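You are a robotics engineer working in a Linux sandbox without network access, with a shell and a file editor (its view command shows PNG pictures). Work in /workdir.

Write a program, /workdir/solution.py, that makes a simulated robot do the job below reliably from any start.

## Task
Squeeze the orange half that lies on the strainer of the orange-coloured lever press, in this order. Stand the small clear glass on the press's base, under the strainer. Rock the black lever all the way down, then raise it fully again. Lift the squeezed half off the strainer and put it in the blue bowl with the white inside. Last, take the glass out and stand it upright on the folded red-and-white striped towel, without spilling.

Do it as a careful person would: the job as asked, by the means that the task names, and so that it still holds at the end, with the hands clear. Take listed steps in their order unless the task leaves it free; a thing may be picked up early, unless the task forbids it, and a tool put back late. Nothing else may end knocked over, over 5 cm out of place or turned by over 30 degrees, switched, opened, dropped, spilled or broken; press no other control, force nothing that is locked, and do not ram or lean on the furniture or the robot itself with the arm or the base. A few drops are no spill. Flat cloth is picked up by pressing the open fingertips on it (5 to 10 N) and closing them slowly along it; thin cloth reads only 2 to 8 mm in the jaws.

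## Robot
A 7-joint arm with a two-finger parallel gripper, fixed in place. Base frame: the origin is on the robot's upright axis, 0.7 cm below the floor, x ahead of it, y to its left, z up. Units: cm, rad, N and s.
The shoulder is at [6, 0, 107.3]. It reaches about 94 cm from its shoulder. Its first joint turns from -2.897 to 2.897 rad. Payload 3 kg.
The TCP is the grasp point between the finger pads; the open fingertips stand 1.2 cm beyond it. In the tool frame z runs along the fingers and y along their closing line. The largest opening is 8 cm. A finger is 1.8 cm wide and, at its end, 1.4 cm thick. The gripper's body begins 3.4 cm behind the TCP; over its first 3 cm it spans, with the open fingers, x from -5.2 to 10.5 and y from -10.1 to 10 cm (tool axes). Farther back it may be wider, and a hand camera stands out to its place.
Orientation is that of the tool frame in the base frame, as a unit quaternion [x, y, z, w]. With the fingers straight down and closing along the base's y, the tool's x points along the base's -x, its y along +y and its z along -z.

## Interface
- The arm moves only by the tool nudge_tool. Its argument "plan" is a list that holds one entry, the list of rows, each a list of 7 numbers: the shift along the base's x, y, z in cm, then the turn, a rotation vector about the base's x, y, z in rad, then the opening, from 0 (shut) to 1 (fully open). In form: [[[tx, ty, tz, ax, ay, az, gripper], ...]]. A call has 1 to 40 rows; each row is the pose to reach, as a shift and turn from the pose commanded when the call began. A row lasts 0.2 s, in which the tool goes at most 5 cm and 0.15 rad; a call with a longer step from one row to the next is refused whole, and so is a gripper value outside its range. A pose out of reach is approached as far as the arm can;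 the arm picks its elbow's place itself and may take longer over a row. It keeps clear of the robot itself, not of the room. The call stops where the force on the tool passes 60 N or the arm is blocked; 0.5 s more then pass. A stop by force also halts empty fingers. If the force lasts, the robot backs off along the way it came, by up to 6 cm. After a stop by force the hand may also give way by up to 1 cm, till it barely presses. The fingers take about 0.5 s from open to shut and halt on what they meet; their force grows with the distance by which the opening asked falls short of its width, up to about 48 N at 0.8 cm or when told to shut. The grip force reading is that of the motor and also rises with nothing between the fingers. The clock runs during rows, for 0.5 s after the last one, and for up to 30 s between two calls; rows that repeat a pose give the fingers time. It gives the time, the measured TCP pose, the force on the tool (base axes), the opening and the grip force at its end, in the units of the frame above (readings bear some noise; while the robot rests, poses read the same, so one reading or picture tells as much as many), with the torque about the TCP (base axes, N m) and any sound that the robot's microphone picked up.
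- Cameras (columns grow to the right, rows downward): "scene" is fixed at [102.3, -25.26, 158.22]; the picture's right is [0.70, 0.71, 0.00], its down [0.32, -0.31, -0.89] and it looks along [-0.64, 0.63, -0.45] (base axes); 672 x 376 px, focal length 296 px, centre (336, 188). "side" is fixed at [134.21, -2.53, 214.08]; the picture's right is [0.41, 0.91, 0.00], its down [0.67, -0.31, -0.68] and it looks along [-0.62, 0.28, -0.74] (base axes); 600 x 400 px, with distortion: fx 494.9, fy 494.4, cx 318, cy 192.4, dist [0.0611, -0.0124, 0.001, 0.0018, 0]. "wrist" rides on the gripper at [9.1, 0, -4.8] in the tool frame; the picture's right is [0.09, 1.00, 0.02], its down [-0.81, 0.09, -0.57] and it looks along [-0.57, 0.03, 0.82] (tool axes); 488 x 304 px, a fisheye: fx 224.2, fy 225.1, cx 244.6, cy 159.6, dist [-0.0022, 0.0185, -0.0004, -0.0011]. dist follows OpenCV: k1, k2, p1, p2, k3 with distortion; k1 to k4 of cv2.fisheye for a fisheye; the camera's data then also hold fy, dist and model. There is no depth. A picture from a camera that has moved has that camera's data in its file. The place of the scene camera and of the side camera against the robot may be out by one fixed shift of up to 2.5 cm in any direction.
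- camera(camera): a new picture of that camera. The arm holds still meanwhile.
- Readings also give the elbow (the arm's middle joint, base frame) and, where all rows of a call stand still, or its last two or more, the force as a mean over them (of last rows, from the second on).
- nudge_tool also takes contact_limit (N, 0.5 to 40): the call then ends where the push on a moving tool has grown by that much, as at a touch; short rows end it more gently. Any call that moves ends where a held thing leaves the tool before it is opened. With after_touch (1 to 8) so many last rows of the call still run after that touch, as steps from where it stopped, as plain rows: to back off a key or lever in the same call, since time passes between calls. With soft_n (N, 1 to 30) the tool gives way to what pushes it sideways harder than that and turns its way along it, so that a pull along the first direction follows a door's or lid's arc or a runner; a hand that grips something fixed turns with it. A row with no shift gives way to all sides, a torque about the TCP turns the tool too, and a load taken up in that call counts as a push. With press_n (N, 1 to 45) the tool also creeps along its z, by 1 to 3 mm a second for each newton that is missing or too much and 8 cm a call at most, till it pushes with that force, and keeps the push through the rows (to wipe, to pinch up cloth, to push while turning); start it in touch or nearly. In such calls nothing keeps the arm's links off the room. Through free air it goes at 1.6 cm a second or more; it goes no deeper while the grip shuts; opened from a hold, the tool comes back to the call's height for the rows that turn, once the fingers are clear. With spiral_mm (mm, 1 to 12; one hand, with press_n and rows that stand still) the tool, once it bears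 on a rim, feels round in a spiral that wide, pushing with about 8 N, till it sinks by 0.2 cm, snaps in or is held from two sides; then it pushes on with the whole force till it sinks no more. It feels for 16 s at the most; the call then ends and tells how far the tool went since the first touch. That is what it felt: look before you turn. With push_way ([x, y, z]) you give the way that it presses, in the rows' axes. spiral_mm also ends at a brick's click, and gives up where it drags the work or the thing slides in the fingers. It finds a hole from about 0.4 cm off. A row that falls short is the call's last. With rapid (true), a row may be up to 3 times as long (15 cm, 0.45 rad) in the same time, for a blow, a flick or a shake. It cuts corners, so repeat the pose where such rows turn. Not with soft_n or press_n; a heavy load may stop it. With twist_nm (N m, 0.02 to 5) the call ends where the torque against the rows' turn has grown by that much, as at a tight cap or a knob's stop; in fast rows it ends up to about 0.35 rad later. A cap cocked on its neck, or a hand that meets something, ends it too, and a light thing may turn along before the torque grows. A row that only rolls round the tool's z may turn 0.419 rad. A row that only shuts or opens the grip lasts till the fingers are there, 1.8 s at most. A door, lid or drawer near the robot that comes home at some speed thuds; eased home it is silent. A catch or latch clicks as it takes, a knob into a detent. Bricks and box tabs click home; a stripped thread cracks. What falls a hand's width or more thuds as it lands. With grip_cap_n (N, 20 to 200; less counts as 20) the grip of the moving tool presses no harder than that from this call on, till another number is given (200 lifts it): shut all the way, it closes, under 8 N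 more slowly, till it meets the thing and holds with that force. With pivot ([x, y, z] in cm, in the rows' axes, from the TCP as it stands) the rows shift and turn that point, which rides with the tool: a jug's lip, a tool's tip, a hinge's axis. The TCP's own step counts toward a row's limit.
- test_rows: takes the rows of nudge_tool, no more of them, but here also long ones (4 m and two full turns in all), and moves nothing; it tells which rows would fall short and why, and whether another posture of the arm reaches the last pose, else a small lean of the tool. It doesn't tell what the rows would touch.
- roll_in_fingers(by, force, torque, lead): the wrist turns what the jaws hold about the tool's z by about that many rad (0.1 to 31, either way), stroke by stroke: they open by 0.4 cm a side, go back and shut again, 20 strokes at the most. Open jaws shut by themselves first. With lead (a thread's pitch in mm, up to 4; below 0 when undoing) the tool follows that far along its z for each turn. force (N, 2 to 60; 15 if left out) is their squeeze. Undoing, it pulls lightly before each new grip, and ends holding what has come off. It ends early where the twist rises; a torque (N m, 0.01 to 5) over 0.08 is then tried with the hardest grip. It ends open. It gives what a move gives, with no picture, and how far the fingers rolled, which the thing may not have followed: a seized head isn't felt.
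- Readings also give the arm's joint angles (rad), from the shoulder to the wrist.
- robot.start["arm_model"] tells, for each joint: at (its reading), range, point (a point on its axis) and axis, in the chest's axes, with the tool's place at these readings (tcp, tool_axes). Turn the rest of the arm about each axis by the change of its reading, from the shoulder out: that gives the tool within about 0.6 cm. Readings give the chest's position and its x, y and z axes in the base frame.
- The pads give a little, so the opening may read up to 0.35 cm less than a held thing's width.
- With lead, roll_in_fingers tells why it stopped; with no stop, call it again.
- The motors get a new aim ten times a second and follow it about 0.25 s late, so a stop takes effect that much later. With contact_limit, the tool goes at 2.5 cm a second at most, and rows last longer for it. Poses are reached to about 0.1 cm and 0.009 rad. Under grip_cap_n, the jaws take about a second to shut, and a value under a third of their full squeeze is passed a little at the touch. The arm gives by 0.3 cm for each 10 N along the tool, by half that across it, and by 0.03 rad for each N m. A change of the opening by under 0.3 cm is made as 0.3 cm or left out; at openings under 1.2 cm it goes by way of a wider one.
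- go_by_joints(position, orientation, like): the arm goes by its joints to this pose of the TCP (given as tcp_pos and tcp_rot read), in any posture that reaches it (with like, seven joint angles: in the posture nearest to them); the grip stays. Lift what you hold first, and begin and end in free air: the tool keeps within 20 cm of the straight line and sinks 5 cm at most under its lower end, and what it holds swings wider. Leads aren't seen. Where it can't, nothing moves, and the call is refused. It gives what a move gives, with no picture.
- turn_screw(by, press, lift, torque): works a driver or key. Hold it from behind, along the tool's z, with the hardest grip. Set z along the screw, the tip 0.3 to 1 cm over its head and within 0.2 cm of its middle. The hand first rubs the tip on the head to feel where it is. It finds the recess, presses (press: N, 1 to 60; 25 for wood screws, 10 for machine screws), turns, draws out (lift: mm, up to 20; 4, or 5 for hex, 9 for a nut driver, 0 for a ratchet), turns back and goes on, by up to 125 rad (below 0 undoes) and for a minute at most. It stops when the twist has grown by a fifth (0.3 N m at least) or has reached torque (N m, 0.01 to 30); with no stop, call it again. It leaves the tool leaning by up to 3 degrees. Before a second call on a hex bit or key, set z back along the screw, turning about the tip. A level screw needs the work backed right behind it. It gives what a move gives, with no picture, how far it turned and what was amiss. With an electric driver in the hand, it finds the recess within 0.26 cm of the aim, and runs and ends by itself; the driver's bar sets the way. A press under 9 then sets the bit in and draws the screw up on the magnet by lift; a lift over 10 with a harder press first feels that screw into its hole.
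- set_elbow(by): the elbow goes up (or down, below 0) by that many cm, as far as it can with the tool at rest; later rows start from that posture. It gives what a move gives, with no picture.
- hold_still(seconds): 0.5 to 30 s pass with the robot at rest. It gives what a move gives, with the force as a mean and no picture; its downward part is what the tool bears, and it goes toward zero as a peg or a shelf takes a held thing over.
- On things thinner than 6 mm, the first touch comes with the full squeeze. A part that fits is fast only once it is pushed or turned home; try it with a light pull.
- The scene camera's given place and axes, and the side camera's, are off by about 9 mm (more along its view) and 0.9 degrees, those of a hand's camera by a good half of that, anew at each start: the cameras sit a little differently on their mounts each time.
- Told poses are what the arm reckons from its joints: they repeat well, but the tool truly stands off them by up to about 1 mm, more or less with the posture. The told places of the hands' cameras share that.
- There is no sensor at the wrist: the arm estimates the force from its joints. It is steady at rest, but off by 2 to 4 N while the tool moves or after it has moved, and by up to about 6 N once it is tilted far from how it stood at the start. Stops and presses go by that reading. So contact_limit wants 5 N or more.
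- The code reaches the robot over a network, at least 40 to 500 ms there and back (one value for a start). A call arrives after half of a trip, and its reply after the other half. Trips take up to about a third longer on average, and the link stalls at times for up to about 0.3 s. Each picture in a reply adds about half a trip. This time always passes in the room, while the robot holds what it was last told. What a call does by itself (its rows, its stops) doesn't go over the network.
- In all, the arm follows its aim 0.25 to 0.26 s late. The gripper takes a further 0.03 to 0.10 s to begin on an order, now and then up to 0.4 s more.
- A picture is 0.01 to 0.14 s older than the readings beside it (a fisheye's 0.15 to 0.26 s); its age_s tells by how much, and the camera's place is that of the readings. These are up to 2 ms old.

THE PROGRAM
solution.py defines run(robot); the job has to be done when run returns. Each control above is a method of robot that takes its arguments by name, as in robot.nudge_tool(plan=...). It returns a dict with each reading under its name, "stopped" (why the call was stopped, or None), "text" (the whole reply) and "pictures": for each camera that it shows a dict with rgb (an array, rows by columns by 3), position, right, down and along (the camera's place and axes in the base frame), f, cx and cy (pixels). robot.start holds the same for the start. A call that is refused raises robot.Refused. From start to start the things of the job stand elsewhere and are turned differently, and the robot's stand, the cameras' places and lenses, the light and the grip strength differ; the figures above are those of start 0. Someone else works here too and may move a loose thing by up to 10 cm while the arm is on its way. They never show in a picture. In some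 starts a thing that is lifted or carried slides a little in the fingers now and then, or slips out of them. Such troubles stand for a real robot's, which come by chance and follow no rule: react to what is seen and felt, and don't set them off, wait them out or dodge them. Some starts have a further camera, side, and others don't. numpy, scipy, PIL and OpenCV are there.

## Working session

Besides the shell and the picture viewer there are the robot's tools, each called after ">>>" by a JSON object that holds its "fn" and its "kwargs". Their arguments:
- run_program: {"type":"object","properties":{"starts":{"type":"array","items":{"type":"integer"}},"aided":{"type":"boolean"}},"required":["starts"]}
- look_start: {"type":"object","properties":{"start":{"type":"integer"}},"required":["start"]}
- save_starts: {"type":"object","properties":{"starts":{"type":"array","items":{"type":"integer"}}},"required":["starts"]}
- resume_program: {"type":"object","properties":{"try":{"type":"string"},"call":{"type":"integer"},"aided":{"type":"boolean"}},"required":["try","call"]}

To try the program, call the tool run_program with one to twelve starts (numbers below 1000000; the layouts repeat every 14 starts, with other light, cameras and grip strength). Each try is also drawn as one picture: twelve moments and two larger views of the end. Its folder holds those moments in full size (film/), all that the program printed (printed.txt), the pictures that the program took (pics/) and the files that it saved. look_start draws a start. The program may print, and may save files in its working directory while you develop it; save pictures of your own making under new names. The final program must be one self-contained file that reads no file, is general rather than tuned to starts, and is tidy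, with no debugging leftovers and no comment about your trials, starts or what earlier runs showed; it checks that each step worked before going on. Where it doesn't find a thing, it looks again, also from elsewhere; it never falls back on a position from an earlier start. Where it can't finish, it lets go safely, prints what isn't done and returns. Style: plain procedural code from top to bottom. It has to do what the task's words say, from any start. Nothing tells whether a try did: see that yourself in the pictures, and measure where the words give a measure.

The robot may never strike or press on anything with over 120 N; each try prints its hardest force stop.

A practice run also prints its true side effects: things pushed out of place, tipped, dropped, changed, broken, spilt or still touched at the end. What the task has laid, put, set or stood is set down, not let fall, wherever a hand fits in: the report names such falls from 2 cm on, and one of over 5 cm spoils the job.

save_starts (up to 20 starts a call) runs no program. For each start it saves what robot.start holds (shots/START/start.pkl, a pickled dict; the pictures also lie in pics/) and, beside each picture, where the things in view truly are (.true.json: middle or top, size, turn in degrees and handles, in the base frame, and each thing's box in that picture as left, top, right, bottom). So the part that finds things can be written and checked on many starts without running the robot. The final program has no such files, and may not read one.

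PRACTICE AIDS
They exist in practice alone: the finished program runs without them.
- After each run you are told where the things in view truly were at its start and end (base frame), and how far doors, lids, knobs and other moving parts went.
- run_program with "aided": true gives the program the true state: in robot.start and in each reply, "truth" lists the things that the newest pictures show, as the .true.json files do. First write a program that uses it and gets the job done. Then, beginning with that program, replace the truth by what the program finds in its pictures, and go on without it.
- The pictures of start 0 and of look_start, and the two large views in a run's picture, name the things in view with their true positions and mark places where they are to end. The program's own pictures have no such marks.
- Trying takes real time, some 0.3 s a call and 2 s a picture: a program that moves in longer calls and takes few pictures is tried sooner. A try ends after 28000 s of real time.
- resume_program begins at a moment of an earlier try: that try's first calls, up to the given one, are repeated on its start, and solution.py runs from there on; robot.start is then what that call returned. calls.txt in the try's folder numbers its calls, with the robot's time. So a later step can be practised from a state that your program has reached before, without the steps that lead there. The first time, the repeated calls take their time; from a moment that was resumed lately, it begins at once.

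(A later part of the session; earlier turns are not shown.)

```bash
cd /workdir/dev && cat parts/d_cam.py parts/e_find.py
```

```text
# ---------------------------------------------------------------- cameras

def project(view, points):
    """Pixel (column, row) of each point; far outside the picture where the camera can't see it."""
    x, y, z = np.moveaxis(to_local(view["frame"], points), -1, 0)
    lens, radius = view["lens"], np.hypot(x, y) + 1e-9
    angle = np.arctan2(radius, z)
    k = lens.get("dist", np.zeros(4))
    if lens.get("model") == "fisheye":
        seen, spread = angle < 1.05, angle * np.polyval([*k[::-1], 1], angle ** 2)
    else:
        seen, spread = angle < 1.0, np.tan(angle) * np.polyval([k[1], k[0], 1], np.tan(angle) ** 2)
    pixels = np.stack([lens["cx"] + lens["f"] * spread * x / radius,
                       lens["cy"] + lens.get("fy", lens["f"]) * spread * y / radius], -1) - 0.5
    return np.where(seen[..., None], pixels, -1e4)


def sample(view, layer, points):
    """The values of a picture-sized layer where the points appear; 0 outside the picture."""
    pixels = project(view, points).astype(np.float32).reshape(-1, points.shape[-2], 2)
    values = cv2.remap(layer, pixels[..., 0], pixels[..., 1], cv2.INTER_LINEAR)
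    return values.reshape(points.shape[:-1] + layer.shape[2:])


def blur(image, sigma):
    return cv2.GaussianBlur(image.astype(np.float32), (0, 0), sigma)


def ramp(value, zero, one):
    return np.clip((value - zero) / (one - zero), 0, 1).astype(np.float32)


def camera_frame(picture):
    return np.array(picture["position"], float), np.c_[picture["right"], picture["down"], picture["along"]]


def corrected(frame, mount):
    """A hand camera's frame, given the error of its mount (shift, then turn, in its own axes)."""
    return to_world(frame, mount[:3]), frame[1] @ Rotation.from_rotvec(mount[3:]).as_matrix()


def make_view(job, picture, on_hand):
    """A picture with its camera, the pixels that aren't hidden by the hand, and how much each is of each colour."""
    told, rgb = camera_frame(picture), np.asarray(picture["rgb"], np.float32)
    view = {"lens": picture, "told": told, "frame": corrected(told, job["mount"]) if on_hand else told, "rgb": rgb}
    hidden = np.zeros(rgb.shape[:2], np.uint8)
    if on_hand:
        inner = job["reading"]["opening"] / 2
        for side in (-1, 1):
            corners = [[x, side * (inner + y), z] for x in (-1.1, 1.1) for z in np.linspace(1.2, -3.4, 6)
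                       for y in (0, 1.9 - 0.4 * z)]
            pixels = project(view, to_world(job["pose"], corners))
            cv2.fillConvexPoly(hidden, cv2.convexHull(pixels[pixels[:, 0] > -1e3].astype(np.int32)), 1)
        hidden = cv2.dilate(hidden, np.ones((15, 15), np.uint8))
    view["open"] = (1 - hidden).astype(np.float32)
    red, green, blue = np.moveaxis(np.log(blur(rgb, 0.6) + 6), -1, 0)
    warm, yellow = red - green, green - blue
    view["orange"] = ramp(warm, 0.15, 0.3) * ramp(yellow - 0.5 * warm, -0.08, 0.05)
    view["red"] = ramp(warm, 0.25, 0.45) * ramp(yellow - 0.5 * warm, 0.05, -0.05)
    view["green"] = ramp(blur(warm, 1), -0.07, -0.2) * ramp(blur(yellow - warm, 1), 0.12, 0.3) * ramp(rgb[..., 0], 115, 75)
    soft = blur(rgb, 0.7) + 3
    haze, brightness = haze_and_brightness(soft, view["green"])
    view["white"] = ramp(np.hypot(warm, yellow - 0.06), 0.33, 0.23) * ramp(brightness, 0.3, 0.6)
    view["blue"] = ramp(blue - red, -0.3, 0.3)
    vivid = (red - blue) / np.median(np.r_[(red - blue)[view["orange"] > 0.9], 1])
    view["painted"] = np.dstack([blur(view["orange"] * ramp(vivid, 0.45, 0.75), 1.2), view["open"]])
    view["glassy"] = np.dstack([haze, brightness, 1 - soft.min(2) / soft.max(2), view["open"]]).astype(np.float32)
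    view["fruity"] = np.dstack([red, green, blue, view["orange"], view["open"]])
    return view


def haze_and_brightness(rgb, green):
    """The mix of colours in which the stone's grain cancels and grey haze stands out; brightness against the stone's."""
    green = cv2.erode(blur(green, 3), np.ones((21, 21), np.uint8))
    stone = green >= min(0.2, np.percentile(green, 97))
    colour = np.median(rgb[stone], 0) - 2
    grain = np.cov((rgb - blur(rgb, 5))[stone].T) + 0.02 * np.eye(3)
    mix = np.linalg.solve(grain, 1.4 * colour[1] - colour)
    return rgb @ mix / np.sqrt(mix @ grain @ mix), np.log(rgb.max(2) / colour[1])


def look(job, camera="wrist"):
    return make_view(job, job["robot"].camera(camera=camera)["pictures"][camera], camera == "wrist")


def grid(centre, half, step):
    """A level square of points round the centre."""
    ticks = np.arange(-int(half / step), int(half / step) + 1) * step
    x, y = np.meshgrid(ticks, ticks)
    return centre + np.stack([x, y, np.zeros_like(x)], -1)


def evidence(views, layer_of, points):
    """The mean of a layer over the views that see each point. Those that look down on it count most."""
    total = np.zeros(points.shape[:-1] + (2,))
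    for view in views:
        weight = unit(view["frame"][0] - points)[..., 2:] ** 4
        total += weight * sample(view, np.dstack([layer_of(view) * view["open"], view["open"]]), points)
    return total[..., 0] / np.maximum(total[..., 1], 0.005)


def match(layers, points, half, angles=(0.0,)):
    """Where templates fit grids of scores best; layers holds (scores, shape(x, y)). Gives the fit and its frame."""
    step = points[0, 1, 0] - points[0, 0, 0]
    best = -np.inf, None
    for angle in angles:
        x, y, _ = np.moveaxis(grid(np.zeros(3), half, step) @ turn_z(angle), -1, 0)
        fit = 0
        for scores, shape in layers:
            template = shape(x, y).astype(np.float32)
            fit += cv2.filter2D(scores.astype(np.float32), -1, template / np.abs(template).sum() / len(layers),
                                borderType=cv2.BORDER_CONSTANT)
        if fit.max() > best[0]:
            best = fit.max(), (points.reshape(-1, 3)[fit.argmax()], turn_z(angle))
    return best


def inside_and_border(distance, border):
    """A template that is 1 inside a shape and -1 in a border round it."""
    return np.clip(-2 * distance, -1, 1) * (distance < border)


def grain_matches(job, views, leeway):
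    """Spots of the stone's grain that two views share. Gives for each the two views' numbers and their rays to it."""
    step, patch = 0.2, 18
    wide = patch + int(leeway / step)
    points = grid(at_height(to_world(job["room"], [-55, 30, 0]), job["counter"]), 64, step)
    maps, usable = [], []
    for view in views:
        green = np.log(view["rgb"][..., 1] + 10)
        flat = sample(view, green, points)
        maps.append(blur(flat, 1) - blur(flat, 5))
        steep = apart(points, view["frame"][0]) < 1.8 * (view["frame"][0][2] - job["counter"])
        stone = sample(view, ramp(blur(view["green"], 3), 0.1, 0.3) * view["open"], points) * steep
        usable.append(cv2.blur(stone * on_counter(job, points), (2 * patch, 2 * patch)) > 0.95)
    numbers, rays = [], []
    for row, column in itertools.product(range(wide, len(points) - wide, 2 * patch), repeat=2):
        for a, b in itertools.combinations([k for k in range(len(views)) if usable[k][row, column]], 2):
            likeness = cv2.matchTemplate(maps[b][row - wide:row + wide, column - wide:column + wide],
                                         maps[a][row - patch:row + patch, column - patch:column + patch],
                                         cv2.TM_CCOEFF_NORMED)
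            if likeness.max() > 0.55:
                y, x = np.subtract(ndimage.center_of_mass(ramp(likeness / likeness.max(), 0.8, 1)), wide - patch) * step
                numbers.append((a, b))
                rays.append((to_local(views[a]["frame"], points[row, column]),
                             to_local(views[b]["frame"], points[row, column] + [x, y, 0])))
    return np.array(numbers), np.array(rays)


def calibrate(job, views):
    """Measure the counter's height and the error of the wrist camera's mount, and correct the views. True if it fits."""
    def misfit(values):
        frames = [corrected(view["told"], values[:6]) for view in views]
        eyes = np.array([frame[0] for frame in frames])[numbers]
        lines = np.einsum("nkab,nkb->nka", np.array([frame[1] for frame in frames])[numbers], rays)
        spots = eyes + lines * (values[6] - eyes[..., 2:]) / lines[..., 2:]
        return np.r_[(spots[:, 0, :2] - spots[:, 1, :2]).ravel(), 0.2 * values[:3], 10 * values[3:6]]

    for leeway in (4.5, 1.2):
        numbers, rays = grain_matches(job, views, leeway)
        if len(rays) < 20:
            return False
        fit = optimize.least_squares(misfit, np.r_[job["mount"], job["counter"]], loss="soft_l1", f_scale=0.1, x_scale="jac")
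        job["mount"], job["counter"] = fit.x[:6], fit.x[6]
        for view in views:
            view["frame"] = corrected(view["told"], job["mount"])
    job["fit"] = len(rays), np.median(np.abs(fit.fun)), np.percentile(np.abs(fit.fun), 95)
    return np.median(np.abs(fit.fun)) < 0.15


def climb(score, start, steps):
    """The best values near start, and their score. The score function takes many rows of values at once."""
    moves = np.array(list(itertools.product(*[np.arange(-2, 3) * step if step else [0] for step in steps])))
    for scale in (1, 1, 0.5, 0.25):
        tried = start + scale * moves
        scores = score(tried)
        start = tried[np.argmax(scores)]
    return start, scores.max()


# ---------------------------------------------------------------- finding things

def find_press(job, views):
    """The press's frame to a centimetre or two, from level cuts through its base, column and fruit; or None."""
    def cut(height):
        return evidence(views, lambda view: view["orange"] - view["green"], points + height * UP)

    points = grid(at_height(job["shoulder"], job["counter"] + GRATE_HEIGHT), 115, 1.0)
    layers = [(3 * cut(0), lambda x, y: inside_and_border(outside_base(x, y), 3) * (np.hypot(x, y) > GRATE_RADIUS)),
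              (0.5 * cut(9), lambda x, y: np.hypot(x, y - HINGE[1]) < 2.5),
              (0.5 * cut(15), lambda x, y: (np.hypot(x, y - HINGE[1]) < 2.5) | (np.hypot(x, y) < 3))]
    _, (place, _) = match(layers, points, 25, np.arange(0, 360, 12) * DEG)
    fit, frame = match(layers, points, 25, bearing(job, place) - np.pi / 2 + np.arange(-76, 77, 4) * DEG)
    job["fit"] = fit
    return frame if fit > 0.35 else None


def find_room(job, views):
    """The frame at the corner where the counter's front edge meets the half wall, or None."""
    def corner(x, y):
        distance = np.maximum(x, -y)
        return np.clip(-distance, -1, 1) * (np.abs(distance) < 10) * (x > -100) * (y < 55)

    press = job["press"]
    points = grid(at_height(press[0], job["counter"]), 110, 1.0)
    scores = np.minimum(4 * evidence(views, lambda view: view["green"], points), 2)
    scores -= evidence(views, lambda view: view["open"], points)
    fit, frame = match([(scores, corner)], points, 102, azimuth(press[1][:, 0]) + np.arange(-45, 46, 1.5) * DEG)
    (along, depth, _), (_, own_depth, _) = to_local(frame, np.array([press[0], job["shoulder"]]))
    job["fit"] = fit
    return frame if fit > 0.35 and along < -BASE_HALF_WIDTH and own_depth < 0 < depth < 55 else None


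def find_towel(job, views, around, half):
    """The middle of the striped towel, on the counter, or None."""
    def square(x, y):
        return inside_and_border(outside_rectangle(x, y, (-TOWEL_HALF, TOWEL_HALF), (-TOWEL_HALF, TOWEL_HALF)) / 3, 1.1)

    points = grid(at_height(around, job["counter"] + 0.7 * TOWEL_HEIGHT), half, 0.4)
    red = evidence(views, lambda view: view["red"], points) * on_counter(job, points)
    cloth = cv2.morphologyEx(red, cv2.MORPH_CLOSE, cv2.getStructuringElement(cv2.MORPH_ELLIPSE, (9, 9)))
    scores = cloth - evidence(views, lambda view: view["green"], points)
    fit, frame = match([(scores, square)], points, 15, np.arange(0, 90, 3) * DEG)
    job["fit"] = fit
    return at_height(frame[0], job["counter"]) if fit > 0.52 else None


def over_stripes(job):
    """True if the towel's red shows through the held glass."""
    view = look(job)
    below = at_height(drawn_back(job["pose"], -2)[0], job["counter"] + TOWEL_HEIGHT)
    return sample(view, view["red"], grid(below, 3, 0.3)).mean() > 0.1


def find_bowl(job, views, around, half):
    """The middle of the bowl, on the counter, or None. In the plane of its rim it is a white disc in a blue ring."""
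    def ring(x, y):
        out = np.hypot(x, y) - BOWL_RADIUS + 0.35
        return out * np.exp(-(out / 0.45) ** 2)

    points = grid(at_height(around, job["counter"] + BOWL_HEIGHT), half, 0.2)
    white = evidence(views, lambda view: view["white"] - view["green"], points) * on_counter(job, points)
    layers = [(white, lambda x, y: inside_and_border(np.hypot(x, y) - BOWL_RADIUS + 0.3, 2)),
              (4 * evidence(views, lambda view: view["blue"] - 0.5, points), ring)]
    fit, frame = match(layers, points, 10)
    job["fit"] = fit
    return at_height(frame[0], job["counter"]) if fit > 0.42 else None


def press_fits(views, height, places):
    """How well the edges of the base and the grate show for each place (x, y, turn) of the press."""
    normals = np.array([heading(angle) for angle in np.arange(5, 360, 10) * DEG])
    x, front, back = BASE_HALF_WIDTH - BASE_CORNER, BASE_FRONT + BASE_CORNER, BASE_BACK - BASE_CORNER
    corners = np.where(normals > 0, [x, back, 0], [-x, front, 0]) + BASE_CORNER * normals
    sides = np.array([[side * BASE_HALF_WIDTH, y, 0] for side in (-1, 1) for y in np.linspace(front, back, 14)])
    outward = np.r_[normals, np.sign(sides) * [1, 0, 0], -normals]
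    edge = np.r_[corners, sides, GRATE_RADIUS * normals]
    turns = Rotation.from_rotvec(places[:, 2:] * UP).as_matrix().transpose(0, 2, 1)
    points, outward = edge @ turns + (places * [1, 1, 0] + height * UP)[:, None], outward @ turns
    total, count = 0, 30
    for view in views:
        toward = view["frame"][0] - points
        # The near side of the base is outlined by its lower edge, the far side by its upper one.
        sunk = np.where((toward * outward).sum(2) > 0, 1.5, 0.3) * (np.arange(len(edge)) < len(edge) - len(normals))
        span = outward * np.linalg.norm(toward, axis=2, keepdims=True) / 120
        inner, outer = (sample(view, view["painted"], points - sunk[..., None] * UP + sign * span) for sign in (-1, 1))
        seen = inner[..., 1] * outer[..., 1]
        total, count = total + (seen * (inner - outer)[..., 0]).sum(1), count + seen.sum(1)
    return total / count


def fit_press(job, views, rough):
    """The press's frame to a millimetre or two, if it stands at about the rough one; or None."""
    if rough is None:
        return None
    height = job["counter"] + GRATE_HEIGHT
    place = [rough[0][0], rough[0][1], azimuth(rough[1][:, 0])]
    for scale in (0.6, 0.15):
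        place, fit = climb(lambda places: press_fits(views, height, places), place, scale * np.array([1, 1, 4 * DEG]))
    job["fit"] = fit
    return (at_height(place, height), turn_z(place[2])) if fit > 0.18 else None


def note_press(job, frame):
    job["press"], job["grate"], job["orange"] = frame, frame[0], to_world(frame, SEAT)


def find_grate(job, views, around, half):
    """The middle of the grate, or None. If several views show that the press has been moved, it is noted anew."""
    frame = fit_press(job, views, job["press"])
    if frame and apart(frame[0], around) < 0.7:
        return around
    frame = len(views) > 1 and fit_press(job, views, find_press(job, views))
    if not frame or apart(frame[0], around) > half:
        return None
    note_press(job, frame)
    return frame[0]


def even_mean(totals, counts, doubt):
    """The mean score along outlines, given by parts; less where the parts differ or little of them is seen."""
    weight = counts.sum(1) + doubt
    mean = totals.sum(1) / weight
    return mean - 0.7 * np.abs(totals - mean[:, None] * counts).sum(1) / weight


def places_round(job, around, half, step):
    places = grid(around, half, step).reshape(-1, 3)
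    return onto_ground(job, places[on_counter(job, places) | (apart(places, around) < 1)])


def best_of(candidates, fits, expected, steps):
    """The candidate (x, y, ...) that fits(rows, roughly) best, refined, and its fit. The expected place is favoured."""
    def score(rows, roughly=False):
        return fits(rows, roughly) + 0.1 * ramp(apart(rows[:, :3], expected), 1.5, 0.7)

    rough = np.concatenate([score(rows, True) for rows in np.array_split(candidates, 1 + len(candidates) // 2000)])
    results = []
    for _ in range(5):
        start = candidates[np.argmax(rough)]
        results.append(climb(score, start, steps))
        rough[apart(candidates, start) < 1.2] = -1
    return max(results, key=lambda result: result[1])


def glass_outline(eye, glasses):
    """Points on the outline of each glass (x, y, z, height), and the way out from its axis at each.

    They come in five groups of ten: the near and the far half of the rim, the foot and the two flanks.
    """
    feet, tall = glasses[:, :3], glasses[:, 3:]
    toward = eye - feet
    waist = FOOT_RATIO * tall + (RIM_RATIO - FOOT_RATIO) * toward[:, 2:]
    flank = np.arccos(np.clip(waist / (apart(eye, feet)[:, None] + 1e-6), 0, 0.9))
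    level = np.r_[np.ones(20), np.zeros(10), np.tile(np.linspace(0.05, 0.8, 10), 2)]
    angle = azimuth(toward.T)[:, None] + np.r_[np.arange(-81, 270, 18) * DEG, np.zeros(30)]
    angle += flank * np.r_[np.zeros(20), np.linspace(-0.9, 0.9, 10), np.repeat([-1, 1], 10)]
    outward = np.stack([np.cos(angle), np.sin(angle), np.zeros_like(angle)], -1)
    radius = FOOT_RATIO + (RIM_RATIO - FOOT_RATIO) * level
    return feet[:, None] + tall[..., None] * (radius[:, None] * outward + level[:, None] * UP), outward


def behind_strainer(job, eye, points):
    seat = to_world(job["press"], SEAT)
    part = (seat[2] - eye[2]) / (points[..., 2:] - eye[2] + 1e-6)
    return (apart(eye + part * (points - eye), seat) < RING_RADIUS + 0.5) & (part[..., 0] > 0)


def glassier(here, beside):
    """How much a spot looks like the one beside it seen through glass, which hazes the dark stone and fades what is bright."""
    haze, brightness, saturation, _ = np.moveaxis(here - beside, -1, 0)
    bright, coloured = ramp(beside[..., 1], 0.4, 0.55), ramp(beside[..., 2], 0.3, 0.5)
    fade = -brightness - 1.5 * coloured * saturation
    return (1 - bright) * np.tanh(haze / 3) + bright * np.tanh(fade / 0.13) * ramp(np.abs(fade), 0.9, 0.55)


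def glass_fits(job, views, glasses, leeway):
    """How clearly and evenly the outline of each glass shows."""
    total, count = 0, 0
    for view in views:
        eye = view["frame"][0]
        points, outward = glass_outline(eye, glasses)
        wall, outside = (sample(view, view["glassy"], points + out * outward) for out in (-0.07 - leeway, 0.3 + leeway))
        shows = glassier(wall, outside)
        if not leeway:
            mouth = sample(view, view["glassy"], (points - 0.5 * outward)[:, :20])
            shows[:, :20] = 0.8 * shows[:, :20] + 0.4 * glassier(wall[:, :20], mouth)
        seen = wall[..., 3] * outside[..., 3] * ~behind_strainer(job, eye, points)
        total, count = total + (seen * shows).reshape(-1, 5, 10).sum(2), count + seen.reshape(-1, 5, 10).sum(2)
    return even_mean(total, count, 6 + 3 * len(views))


def find_glass(job, views, around, half):
    """The middle of the standing glass's foot, or None. With five views or more its height is measured too."""
    step = 0.3 if half < 10 else 0.6
    feet = places_round(job, around, half, step)
    found, fit = best_of(np.c_[feet, np.full(len(feet), job["glass height"])],
                         lambda rows, roughly: glass_fits(job, views, rows, roughly * (step - 0.3)),
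                         around, [step / 3, step / 3, 0, 0.2 * (len(views) > 4)])
    job["fit"] = fit, 0
    if fit < 0.38 - 0.01 * len(views):
        return None
    job["glass height"] = found[3]
    return found[:3]


def orange_fits(views, halves):
    """How clearly each half (the point under it, the way its dome bulges) shows: orange, with an edge all round."""
    centres = halves[:, :3] + ORANGE_RADIUS * (halves[:, 5:] < 0) * UP
    bulge = unit(halves[:, None, 3:])
    angle = np.arange(5, 360, 10)[:, None] * DEG
    total, count = 0, 0
    for view in views:
        toward = (view["frame"][0] - centres)[:, None]
        distance = np.linalg.norm(toward, axis=2, keepdims=True)
        across = unit(np.cross(UP, toward))
        outward = unit(np.cos(angle) * across + np.sin(angle) * np.cross(toward / distance, across)
                       + ORANGE_RADIUS * toward / distance ** 2)
        cut_off = np.minimum((outward * bulge).sum(2, keepdims=True), 0)
        points = centres[:, None] + ORANGE_RADIUS * unit(outward - cut_off * bulge)
        deep, inner, outer = (sample(view, view["fruity"], points + out * outward) for out in (-1.1, -0.3, 0.3))
        edge = np.tanh(np.linalg.norm((inner - outer)[..., :3], axis=2) / 0.2)
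        seen = inner[..., 4] * outer[..., 4]
        total = total + (seen * edge * deep[..., 3] * (inner[..., 0] > inner[..., 1])).reshape(-1, 6, 6).sum(2)
        count = count + seen.reshape(-1, 6, 6).sum(2)
    return even_mean(total, count, 6 + len(views))


def shows_orange(views, point, half):
    return evidence(views, lambda view: view["orange"], grid(point, half, 0.25)).mean() > 0.4


def find_orange(job, views, around, half):
    """The point under the middle of the half's cut face, in the bowl, on the strainer or wherever it lies; or None."""
    if shows_orange(views, job["bowl"] + 3.5 * UP, 2.5):
        return job["bowl"]
    feet, seat = places_round(job, around, half, 0.4), to_world(job["press"], SEAT)
    feet[apart(feet, seat) < RING_RADIUS, 2] = seat[2]
    feet = feet[evidence(views, lambda view: view["orange"], feet[:, None] + 2.5 * UP)[:, 0] > 0.5]
    if not len(feet):
        return None
    bulges = [UP, -UP] + [0.6 * heading(angle) - UP for angle in np.arange(0, 360, 60) * DEG]
    halves = np.concatenate([np.c_[feet, np.tile(bulge, (len(feet), 1))] for bulge in bulges])
    found, fit = best_of(halves, lambda rows, _: orange_fits(views, rows), around, [0.15, 0.15, 0, 0.12, 0.12, 0])
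    job["fit"] = fit, found[3]
    if fit < 0.45:
        return None
    job["bulge"] = unit(found[3:])
    return found[:3]


def update(job, name, views, half):
    """Look for a thing up to `half` from where it was last seen and note its place. True if it was found."""
    find = {"grate": find_grate, "glass": find_glass, "towel": find_towel, "bowl": find_bowl, "orange": find_orange}
    place = find[name](job, views, job[name], half)
    if place is not None:
        job[name] = place
    return place is not None
```

```bash
cd /workdir/dev && cat parts/f_survey.py parts/g_task.py
```

```text
# ---------------------------------------------------------------- looking round

def look_at(job, target, swing, distance, dip, camera_up=False):
    """A wrist picture of the target from about this far, this steeply and this much to the side; or None."""
    options = []
    for yaw, far, steep in itertools.product(np.array([0, -15, 15, -35, 35]) * DEG, (1, 0.8, 1.25, 1.6),
                                             np.array([0, -14, 14, -28, 28]) * DEG):
        pitch = dip + steep + (-CAMERA_TILT if camera_up else CAMERA_TILT)
        axes = aim(bearing(job, target) + swing + yaw, pitch, camera_up)
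        eye = job["eye"][0] + far * distance * job["eye"][1][:, 2]
        options.append((3 * abs(yaw) + 4 * abs(np.log(far)) + 3 * abs(steep), [(target - axes @ eye, axes)]))
    return look(job) if begin_route(job, options, least_gap=3) else None


def search(job, name):
    """Find a thing that isn't where it was, looking from more and more places and further and further round."""
    views = []
    for swing, distance, dip, half in ((0, 30, 55, 0), (-35, 32, 50, 0), (35, 32, 50, 14), (0, 48, 65, 30),
                                       (-50, 45, 55, 45), (50, 45, 55, 60)):
        view = look_at(job, at_height(job[name], job["counter"] + 3), swing * DEG, distance, dip * DEG)
        views += [view] if view else []
        if view and half and update(job, name, views, half):
            return
    raise Failure("I can't find the " + name)


def stayed(job, name, tolerance):
    """With a full hand, see whether the target ahead is still in its place; if it doesn't show, look from higher up."""
    place, start, views = job[name], job["pose"], [look(job)]
    while not update(job, name, views, 25):
        if len(views) > 3:
            raise Failure("I can't find the " + name)
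        options = [(abs(back - 6) / 5 - rise / 2, [shifted(drawn_back(job["pose"], back), rise * UP)])
                   for back in (0, 6, 10) for rise in (0, 4, 8)]
        if not carry(job, onward_route(job, options), 1.2):
            return False
        views.append(look(job))
    return apart(job[name], place) < tolerance and carry(job, [start], 1.2)


def first_look(job):
    """Find the press and the counter roughly. Till then the hand stays high and close to the robot, and only turns about."""
    views = {name: make_view(job, picture, name == "wrist") for name, picture in job["robot"].start["pictures"].items()}
    position, axes = job["pose"]
    toward = bearing(job, (find_press(job, views.values()) or job["pose"])[0])
    glide(job, [(job["shoulder"] + 32 * heading(toward) + 41 * UP, turn_z(toward - bearing(job, position)) @ axes)], 3.5)
    views = [views["wrist"]]
    for yaw in toward + np.array([-15, 20, -55, 60, -100, 100]) * DEG:
        roll = job["posture"][6] + azimuth(-job["pose"][1][:, 0]) - yaw
        turn_joints(job, np.r_[job["posture"][:6], azimuth(heading(roll))])
        views.append(look(job))
        job["press"] = len(views) > 2 and find_press(job, views)
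        job["room"] = job["press"] and find_room(job, views)
        if job["room"]:
            return True
    raise Failure("I can't find the press on the counter")


def survey(job):
    """Look over the counter with the wrist camera and measure where everything stands. Each round looks further afield."""
    views = []
    for along, depth, swing, distance, dip, camera_up in SURVEY:
        spot = [to_local(job["room"], job["press"][0])[0] + along, depth] + job["chance"].normal(0, job["afield"], 2)
        view = look_at(job, to_world(job["room"], [*spot, 0]), swing * DEG, distance, dip * DEG, camera_up)
        views += [view] if view else []
    job["afield"] += 4
    press = calibrate(job, views) and fit_press(job, views, find_press(job, views))
    if not press:
        return False
    note_press(job, press)
    job["room"] = find_room(job, views) or job["room"]
    for name, find in (("towel", find_towel), ("bowl", find_bowl), ("glass", find_glass)):
        place = find(job, views, to_world(job["room"], [-60, 30, 0]), 70)
        if place is None:
            return False
        job[name] = place
    return shows_orange(views, job["orange"] + 2 * UP, 1)


# ---------------------------------------------------------------- the glass

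def deliver(job, name, ways, tolerance, step):
    """Carry the held thing up to a target, wherever that now is. Gives the rest of the way, or None if it slipped out."""
    for _ in range(ATTEMPTS):
        route = onward_route(job, ways(job, job["pose"]))
        if carry(job, route[:3], step) and stayed(job, name, tolerance):
            return route[3:]
        if not holding(job):
            return None
        if glass_slid(job):
            measure_sag(job)
    raise Failure("the %s doesn't stay in one place" % name)


def glass_pose(job, foot, yaw, back=0.0, lift=0.0):
    """The hand round a glass standing at foot, or that far back from it and above it.

    The hand is nearly level with its camera on top, so that the strainer passes between the two.
    """
    tall = job["glass height"]
    height = np.clip(16.0 - job["eye"][0][0], tall - 2.0, tall - 1.2)
    short = max(0.5, RIM_RATIO * tall - 2.65)
    return foot - (short + back) * heading(yaw) + (height + lift) * UP, aim(yaw, 10 * DEG, camera_up=True)


def slants(job, point):
    """Ways for the level hand to face a point. The wrist keeps off the counter best if it comes in at a slant from the left."""
    angles = np.array([-55, -35, -20, 0, 8, 18, 30, 45, 62, 80, 100]) * DEG
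    return bearing(job, point) - angles[angles > job["least slant"]]


def carried(job, pose, clearance=1.4):
    """This pose at the height at which the glass just clears the press's base and the towel."""
    return at_height(pose[0], glass_pose(job, job["grate"], 0, lift=clearance + job["sag"])[0][2]), pose[1]


def touch_glass_down(job):
    """Lower the glass, if it is still held, onto what lies under it, and note that place."""
    yaw = facing(job["pose"])
    job["glass"] = onto_ground(job, job["pose"][0] - glass_pose(job, 0, yaw)[0])
    if holding(job):
        feel_toward(job, glass_pose(job, job["glass"], yaw, 0, -2.5), 0.15, 6)


def measure_sag(job):
    """Find by touch how far the glass has slid down in the fingers."""
    touch_glass_down(job)
    job["sag"] = np.clip(job["pose"][0][2] - glass_pose(job, job["glass"], 0, lift=-0.2)[0][2], 0, 2.3)
    job["width"] = job["reading"]["opening"]


def under_strainer(job, pose):
    return apart(pose[0], job["grate"]) < 10


def ways_to_grate(job, gripped):
    """Options for carrying the glass to the grate. One that hangs too low for that is set down short of it, to be taken anew."""
    grate, lifted = job["grate"], carried(job, gripped, 0.7 if under_strainer(job, gripped) else 1.4)
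    yaws = azimuth(job["press"][1][:, 1]) - np.arange(-60, 81, 10) * DEG
    return [(back / 20, [lifted, drawn_back(lifted, back), carried(job, glass_pose(job, grate, yaw, 12)),
                         carried(job, glass_pose(job, grate, yaw, 5 * (job["sag"] > 0.7)), 0.7)])
            for yaw in yaws for back in (0, 9) if np.sin(job["least slant"]) < np.sin(bearing(job, grate) - yaw) < 0.93]


def ways_to_towel(job, gripped):
    """Options for carrying the glass from where it was gripped to the towel and leaving it there."""
    clearance, backs = (0.7, (12, 17)) if under_strainer(job, gripped) else (1.4, (0, 9))
    lifted, options = carried(job, gripped, clearance), []
    for yaw, back, (short, nearer) in itertools.product(slants(job, job["towel"]), backs, ((12, 0), (8, 0), (8, 2.5))):
        top = job["towel"] + TOWEL_HEIGHT * UP - nearer * heading(bearing(job, job["towel"]))
        standing = glass_pose(job, top, yaw)
        options.append(((back - short) / 6 + 2 * nearer,
                        [lifted, carried(job, drawn_back(lifted, back)), carried(job, drawn_back(standing, short)),
                         carried(job, standing, 0.7), drawn_back(standing, 8)]))
    return options


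def leave_glass(job, way_out):
    """Back off from the glass through these poses and see where it stands. Gives the views of it."""
    views = []
    for pose in way_out:
        glide(job, [pose], 1.2)
        views.append(look(job))
    if len(views) < 2 or not (update(job, "glass", views, 4) or update(job, "glass", views, 13)):
        search(job, "glass")
    return views


def pick_up_glass(job, ways_on):
    """Close in on the glass in short steps, looking at it after each, and grip it. True if it is held."""
    planned, misses = job["glass"], 0
    options = [(penalty, [glass_pose(job, planned, yaw, *step) for step in (APPROACH[0], APPROACH[2], (0, 0))] + poses)
               for yaw in slants(job, planned) for penalty, poses in ways_on(job, glass_pose(job, planned, yaw))]
    route = begin_route(job, options, ignore=("glass",))
    if route is None:
        if job["least slant"] < 0:
            raise Failure("I can't reach the glass")
        job["least slant"] = -70 * DEG
        return False
    yaw = facing(route[0])
    for number, step in enumerate(APPROACH):
        if not feel_toward(job, glass_pose(job, job["glass"], yaw, *step)):
            break
        foot = find_glass(job, [look(job)], job["glass"], 4)
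        if foot is not None and apart(foot, planned) < 1.2:
            job["glass"] = 0.7 * job["glass"] + 0.3 * foot
        elif (misses := misses + 1) > job["false alarms"]:
            break
    else:
        if feel_toward(job, glass_pose(job, job["glass"], yaw)):
            grip(job, "glass", 200)
            if holding(job):
                return True
        open_hand(job)
    leave_glass(job, [glass_pose(job, job["glass"], yaw, *step) for step in APPROACH[min(number, 2)::-1]])
    job["false alarms"] = misses if apart(job["glass"], planned) < 1 else 0
    return False


def set_glass_down(job):
    """Lower the glass till it stands, let go and back off. Gives the views of it."""
    pose = job["pose"]
    touch_glass_down(job)
    if holding(job):
        way_out = [glass_pose(job, job["glass"], facing(pose), *step) for step in APPROACH[2::-1]]
    else:
        # A glass that has slipped out stands somewhere under the hand, so the hand must not sink.
        print("The glass slipped out of the fingers.")
        way_out = onward_route(job, [(-rise - far / 3, [shifted(drawn_back(pose, far * part), rise * UP) for part in (0, 0.6, 1)])
                                     for rise in (5, 2.5, 0) for far in (13, 8, 3)])
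    open_hand(job)
    return leave_glass(job, way_out)


def stand_glass_under_strainer(job):
    if not pick_up_glass(job, ways_to_grate):
        return False
    rest = deliver(job, "grate", ways_to_grate, 0.7, 0.7)
    if rest:
        feel_toward(job, rest[0])
    set_glass_down(job)
    return apart(job["glass"], job["grate"]) < 1.3


def stand_glass_on_towel(job):
    if not pick_up_glass(job, ways_to_towel):
        return False
    for _ in range(2):
        rest = deliver(job, "towel", ways_to_towel, 1.5, 0.7)
        if not rest or not feel_toward(job, rest[0]) or over_stripes(job):
            break
    if not update(job, "towel", set_glass_down(job), 25):
        search(job, "towel")
    return apart(job["glass"], job["towel"]) < TOWEL_HALF - 3


# ---------------------------------------------------------------- the lever

def lever_poses(job, angles, pitches):
    """The pads' middle on the handle at these angles of the lever; pitches are the hand's at the bottom and the top."""
    press, radius = job["press"], LEVER_LENGTH - 3.0
    poses = [(to_world(press, HINGE + radius * np.array([0, -np.cos(angle), np.sin(angle)])),
              aim(azimuth(press[1][:, 1]), np.interp(angle, [0, LEVER_UP], pitches))) for angle in angles]
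    return [withdrawn(pose, PAD_MIDDLE) for pose in poses]


def lever_angle(job):
    _, y, z = to_local(job["press"], withdrawn(job["pose"], -PAD_MIDDLE)[0]) - HINGE
    return np.arctan2(z, -y)


def on_handle(job):
    return abs(job["reading"]["opening"] - HANDLE_WIDTH) < 0.6


def press_lever_home(job, pitches):
    """Swing the gripped lever down, then press on bit by bit till it no longer follows. Gives the last angle asked."""
    asked, step = 4 * DEG, 0.5 * DEG
    follow(job, lever_poses(job, np.r_[np.linspace(lever_angle(job), asked, 8), asked], pitches))
    lag = lever_angle(job) - asked
    while asked > -4 * DEG and not job["reading"]["stopped"] and on_handle(job):
        before = lever_angle(job)
        origin, goal = lever_poses(job, [asked, asked - step], pitches)
        follow(job, [goal] * 2, origin)
        asked -= step
        if max(asked + lag + 1.6 * step, before - 0.5 * step) < lever_angle(job) < LEVER_DOWN:
            break
    return lever_angle(job) if job["reading"]["stopped"] else asked


def glass_strayed(job):
    """True if the glass shows away from the grate."""
    foot = find_glass(job, [look(job)], job["grate"], 12)
    return foot is not None and apart(foot, job["grate"]) > 4


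def rock_lever(job):
    if apart(job["glass"], job["grate"]) > 1.3 and not stand_glass_under_strainer(job):
        return False
    options = []
    for bottom, top in itertools.product(np.arange(45, 91, 7.5) * DEG, np.arange(30, 101, 10) * DEG):
        poses = lever_poses(job, np.linspace(LEVER_UP, -4 * DEG, 6), (bottom, top))
        options.append((abs(top - bottom - 20 * DEG) + 2 * max(0, 65 * DEG - bottom), [withdrawn(poses[0], 8)] + poses))
    route = begin_route(job, options, ignore=("lever",))
    if route is None:
        raise Failure("I can't reach the lever")
    pitches = [np.arctan2(-axes[2, 2], -axes[2, 0]) for _, axes in (route[-1], route[1])]
    done = strayed = False
    if feel_toward(job, route[1]):
        grip(job, "lever", 200)
    if on_handle(job):
        asked = 12 * DEG
        follow(job, lever_poses(job, np.linspace(LEVER_UP, asked, 32), pitches))
        strayed = not job["false alarms"] and glass_strayed(job)
        if not strayed:
            asked = press_lever_home(job, pitches)
            note(job, job["robot"].hold_still(seconds=2))
        if not on_handle(job):
            # Fingers that have slid past the handle would hook under it on the way up.
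            open_hand(job)
        bottom = lever_angle(job)
        poses = lever_poses(job, np.linspace(asked, min(bottom, 0) + LEVER_UP - 0.8 * DEG, 40), pitches)
        done = follow(job, poses, poses[0]) and bottom < LEVER_DOWN and on_handle(job)
    open_hand(job)
    glide(job, route[:1])
    if not done:
        search(job, "grate")
        search(job, "glass")
        job["false alarms"] += strayed and apart(job["glass"], job["grate"]) < 1.3
    return done


# ---------------------------------------------------------------- the orange

def on_strainer(job):
    return job["orange"][2] > job["counter"] + 10


def face_up(job):
    return job["bulge"][2] < 0


def ways_to_orange(job):
    """Options for reaching the orange: from the front while it is under the plunger, else from above and across its tilt."""
    orange, options = job["orange"], []
    if on_strainer(job):
        for swing, pitch in itertools.product(np.array([0, -18, 18, -36, 36]) * DEG, np.array([45, 38]) * DEG):
            over = at_height(orange, job["grate"][2] + RING_TOP + 3.3), aim(azimuth(job["press"][1][:, 1]) + swing, pitch)
            options.append((abs(swing) + 5 * abs(pitch - 45 * DEG), [drawn_back(over, 11), over, shifted(over, -1.3 * UP)]))
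    else:
        for swing, pitch in itertools.product(np.arange(-105, 106, 15) * DEG, np.array([90, 78, 66, 58]) * DEG):
            down = orange + 2.6 * UP, aim(bearing(job, orange) + swing, pitch)
            options.append((abs(swing) / 2 + 3 * abs(pitch - 72 * DEG) + 3 * abs(job["bulge"] @ down[1][:, 1]),
                            [withdrawn(down, back) for back in (13, 4.5, 0)]))
    return options


def ways_to_bowl(job, gripped):
    """Options for carrying the orange into the bowl and coming out again: low if possible, straight or round the press."""
    bowl, options = job["bowl"], []
    low = at_height(gripped[0], bowl[2] + 11.5), gripped[1]
    corner = to_world(job["press"], [12, -16, 14]), gripped[1]
    for swing, pitch in itertools.product(np.array([0, -20, 20, -40, 40, -65]) * DEG, np.arange(40, 89, 8) * DEG):
        height = max(np.interp(pitch / DEG, [40, 48, 56], [6.1, 4.7, 3.7]), 4.4 * face_up(job))
        down, clear, over = ((bowl + z * UP, aim(bearing(job, bowl) + swing, pitch)) for z in (height, height + 2, 11))
        near, high = drawn_back(over, 6), shifted(drawn_back(over, 6), 6 * UP)
        penalty = abs(swing) + 20 * max(0, 56 * DEG - pitch) + 4 * abs(pitch - 64 * DEG)
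        options += [(penalty + extra, [via, before, over, down, clear, over, high])
                    for extra, via, before in ((0, low, near), (2.5, gripped, high), (3.5, corner, high))]
    return options


def lose_orange(job):
    """Get clear of an orange that isn't in the fingers and see where it lies."""
    print("The orange half slipped out of the fingers.")
    job["orange"] = onto_ground(job, job["pose"][0])
    if apart(job["pose"][0], job["grate"]) < 10:
        glide(job, [shifted(job["pose"], 0.5 * UP), shifted(drawn_back(job["pose"], 9), 2 * UP)], 1)
    open_hand(job, 4)
    glide(job, [shifted(job["pose"], max(0, job["counter"] + 15 - job["pose"][0][2]) * UP)])
    open_hand(job)
    search(job, "orange")


def rest_orange_on_ring(job):
    """Shift the half onto the front of the ring and bring the open fingers to its rim. False if it slipped out.

    In the strainer the fingers reach only the dome's slope, which is a poor hold to carry it by.
    """
    start = job["pose"]
    grip(job, "orange", 30)
    if not holding(job) or not carry(job, [shifted(drawn_back(start, back), 1.2 * UP) for back in (0, 3.6)], 0.7):
        return False
    feel_toward(job, shifted(drawn_back(start, 3.6), 0.65 * UP), 0.15, 6)
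    open_hand(job)
    feel_toward(job, shifted(drawn_back(start, 4.2), -0.55 * UP), 0.15, 6)
    return True


def pick_up_orange(job):
    """True if the half is held, clear of where it lay."""
    seat = to_world(job["press"], SEAT)
    seated = on_strainer(job) and apart(job["orange"], seat) < 1.8
    planned = job["orange"] = seat if seated else job["orange"]
    route = begin_route(job, ways_to_orange(job))
    if route is None:
        raise Failure("I can't reach the orange half")
    before, over, down = route
    if not on_strainer(job) and not update(job, "orange", [look(job)], 3):
        search(job, "orange")
        return False
    if apart(job["orange"], planned) > 0.4 + 0.2 * job["false alarms"]:
        job["false alarms"] += 1
        return False
    feel_toward(job, over)
    if not feel_toward(job, down if face_up(job) else shifted(down, -1.2 * UP), 0.15, 6):
        glide(job, [shifted(job["pose"], 0.1 * UP)], 0.5)
    if seated and not rest_orange_on_ring(job):
        return False
    grip(job, "orange", 30)
    return carry(job, [(at_height(job["pose"][0], over[0][2]), over[1]), before], 1.2)


def lay_orange_down(job, down, clear, *way_out):
    """Fingers that spread deep in the bowl can wedge in it. There they open only as far as needed, and give way to it."""
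    feel_toward(job, down, 0.3, 6)
    wanted = 2 * ORANGE_RADIUS + 0.4 if face_up(job) else job["reading"]["opening"] + 0.55
    opening = open_hand(job, wanted)
    if opening < wanted - 0.2:
        open_hand(job, opening - 0.4)
    glide(job, [clear], 0.7)
    open_hand(job)
    glide(job, list(way_out), 1.5)
    job["orange"] = job["bowl"]
    if not update(job, "orange", [look(job)], 5):
        search(job, "orange")


def put_orange_in_bowl(job):
    rest = pick_up_orange(job) and deliver(job, "bowl", ways_to_bowl, 0.6, 1.8)
    if rest:
        lay_orange_down(job, *rest)
    elif job["held"]:
        lose_orange(job)
    return apart(job["orange"], job["bowl"]) < BOWL_RADIUS - 2


# ---------------------------------------------------------------- the job

def let_go_safely(job):
    """Set down what is held right where it is, and draw the hand back from it."""
    if job["held"]:
        if job["held"] != "lever" and holding(job):
            feel_toward(job, (at_height(job["pose"][0], job["counter"] + 2), job["pose"][1]), 0.3, 6)
        open_hand(job, job["reading"]["opening"] + 1.2)
        glide(job, [withdrawn(job["pose"], 8)], 1)


def run(robot):
    start = robot.start
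    model = start["arm_model"]
    low, high = np.array(model["range"], float).T
    low[3] = STRAIGHT_ELBOW
    job = {"robot": robot, "shoulder": np.add(start["chest position"], model["point"][0]), "low": low, "high": high,
           "grip": 1.0, "held": None, "mount": np.zeros(6), "counter": USUAL_COUNTER, "glass height": GLASS_HEIGHT,
           "sag": 0.0, "least slant": 11.5 * DEG, "bulge": UP, "chance": np.random.default_rng(0), "afield": 0}
    note(job, start)
    position, axes = camera_frame(start["pictures"]["wrist"])
    job["eye"] = to_local(job["pose"], position), job["pose"][1].T @ axes
    steps = [(first_look, "finding the press"), (survey, "finding the other things"),
             (stand_glass_under_strainer, "standing the glass under the strainer"), (rock_lever, "rocking the lever"),
             (put_orange_in_bowl, "putting the orange half in the bowl"),
             (stand_glass_on_towel, "standing the glass on the towel")]
    for number, (step, _) in enumerate(steps):
        job["false alarms"] = 0
        try:
            if not any(step(job) for _ in range(ATTEMPTS)):
                raise Failure("it didn't work in %d attempts" % ATTEMPTS)
        except (Failure, robot.Refused) as trouble:
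            print(f"Stopped: {trouble}. Not done: {', '.join(name for _, name in steps[number:])}.")
            let_go_safely(job)
            return
    print("Done.")
```

```bash
cd /workdir/dev && cp -r parts parts_v6_debug && sed -i '/job\["fit"\] = /d' parts/d_cam.py parts/e_find.py && ./build.sh && python3 - <<'E'
import ast,re
src=open('sol.py').read()
t=ast.parse(src)
defs=[]
for n in t.body:
    if isinstance(n,(ast.FunctionDef,ast.ClassDef)): defs.append(n.name)
    elif isinstance(n,ast.Assign):
        for tt in n.targets:
            defs+= [x.id for x in ast.walk(tt) if isinstance(x,ast.Name)]
    elif isinstance(n,(ast.Import,ast.ImportFrom)):
        defs+=[a.asname or a.name for a in n.names]
loads=[x.id for x in ast.walk(t) if isinstance(x,ast.Name) and isinstance(x.ctx,ast.Load)]
print('unused',[d for d in defs if d not in loads])
# unused locals/args
for f in ast.walk(t):
    if isinstance(f,ast.FunctionDef):
        st={x.id for x in ast.walk(f) if isinstance(x,ast.Name) and isinstance(x.ctx,ast.Store)}|{a.arg for a in f.args.args}
        ld={x.id for x in ast.walk(f) if isinstance(x,ast.Name) and isinstance(x.ctx,ast.Load)}
        u=st-ld-{'_'}
        if u: print(f.name,u)
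L=src.split('\n')
print(len(L), max(map(len,L)))
for i,l in enumerate(L):
    if len(l)>120: print(i+1,len(l),l)
keys=re.findall(r'job\["([^"]+)"\]',src)
from collections import Counter
print(Counter(keys))
E
python3 -m pyflakes sol.py 2>&1 | head
```

```text
unused ['run']
1332 130
52 121 # Looks over the counter: the spot (to the right of the press, back from the edge), then swing, distance, dip, camera up.
147 121     rise = np.maximum(GRATE_HEIGHT * (outside_base(x, y) < 0), TOWEL_HEIGHT * (apart(points, job["towel"]) < TOWEL_HALF))
496 123     view["green"] = ramp(blur(warm, 1), -0.07, -0.2) * ramp(blur(yellow - warm, 1), 0.12, 0.3) * ramp(rgb[..., 0], 115, 75)
509 121     """The mix of colours in which the stone's grain cancels and grey haze stands out; brightness against the stone's."""
587 121     """Measure the counter's height and the error of the wrist camera's mount, and correct the views. True if it fits."""
599 125         fit = optimize.least_squares(misfit, np.r_[job["mount"], job["counter"]], loss="soft_l1", f_scale=0.1, x_scale="jac")
780 127     """How much a spot looks like the one beside it seen through glass, which hazes the dark stone and fades what is bright."""
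910 125     """Find the press and the counter roughly. Till then the hand stays high and close to the robot, and only turns about."""
914 121     glide(job, [(job["shoulder"] + 32 * heading(toward) + 41 * UP, turn_z(toward - bearing(job, position)) @ axes)], 3.5)
928 123     """Look over the counter with the wrist camera and measure where everything stands. Each round looks further afield."""
951 122     """Carry the held thing up to a target, wherever that now is. Gives the rest of the way, or None if it slipped out."""
975 128     """Ways for the level hand to face a point. The wrist keeps off the counter best if it comes in at a slant from the left."""
1005 129     """Options for carrying the glass to the grate. One that hangs too low for that is set down short of it, to be taken anew."""
1077 130         way_out = onward_route(job, [(-rise - far / 3, [shifted(drawn_back(pose, far * part), rise * UP) for part in (0, 0.6, 1)])
1192 125     """Options for reaching the orange: from the front while it is under the plunger, else from above and across its tilt."""
1196 122             over = at_height(orange, job["grate"][2] + RING_TOP + 3.3), aim(azimuth(job["press"][1][:, 1]) + swing, pitch)
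1197 124             options.append((abs(swing) + 5 * abs(pitch - 45 * DEG), [drawn_back(over, 11), over, shifted(over, -1.3 * UP)]))
1207 123     """Options for carrying the orange into the bowl and coming out again: low if possible, straight or round the press."""
1273 122     """Fingers that spread deep in the bowl can wedge in it. There they open only as far as needed, and give way to it."""
Counter({'pose': 37, 'counter': 17, 'press': 16, 'glass': 16, 'reading': 14, 'grate': 11, 'orange': 11, 'room': 10, 'posture': 9, 'shoulder': 8, 'held': 8, 'false alarms': 7, 'robot': 6, 'towel': 5, 'bowl': 5, 'low': 4, 'high': 4, 'sag': 4, 'mount': 4, 'eye': 4, 'least slant': 4, 'grip': 3, 'width': 3, 'glass height': 3, 'bulge': 3, 'afield': 2, 'chance': 1})
python3.13: No module named pyflakes
```

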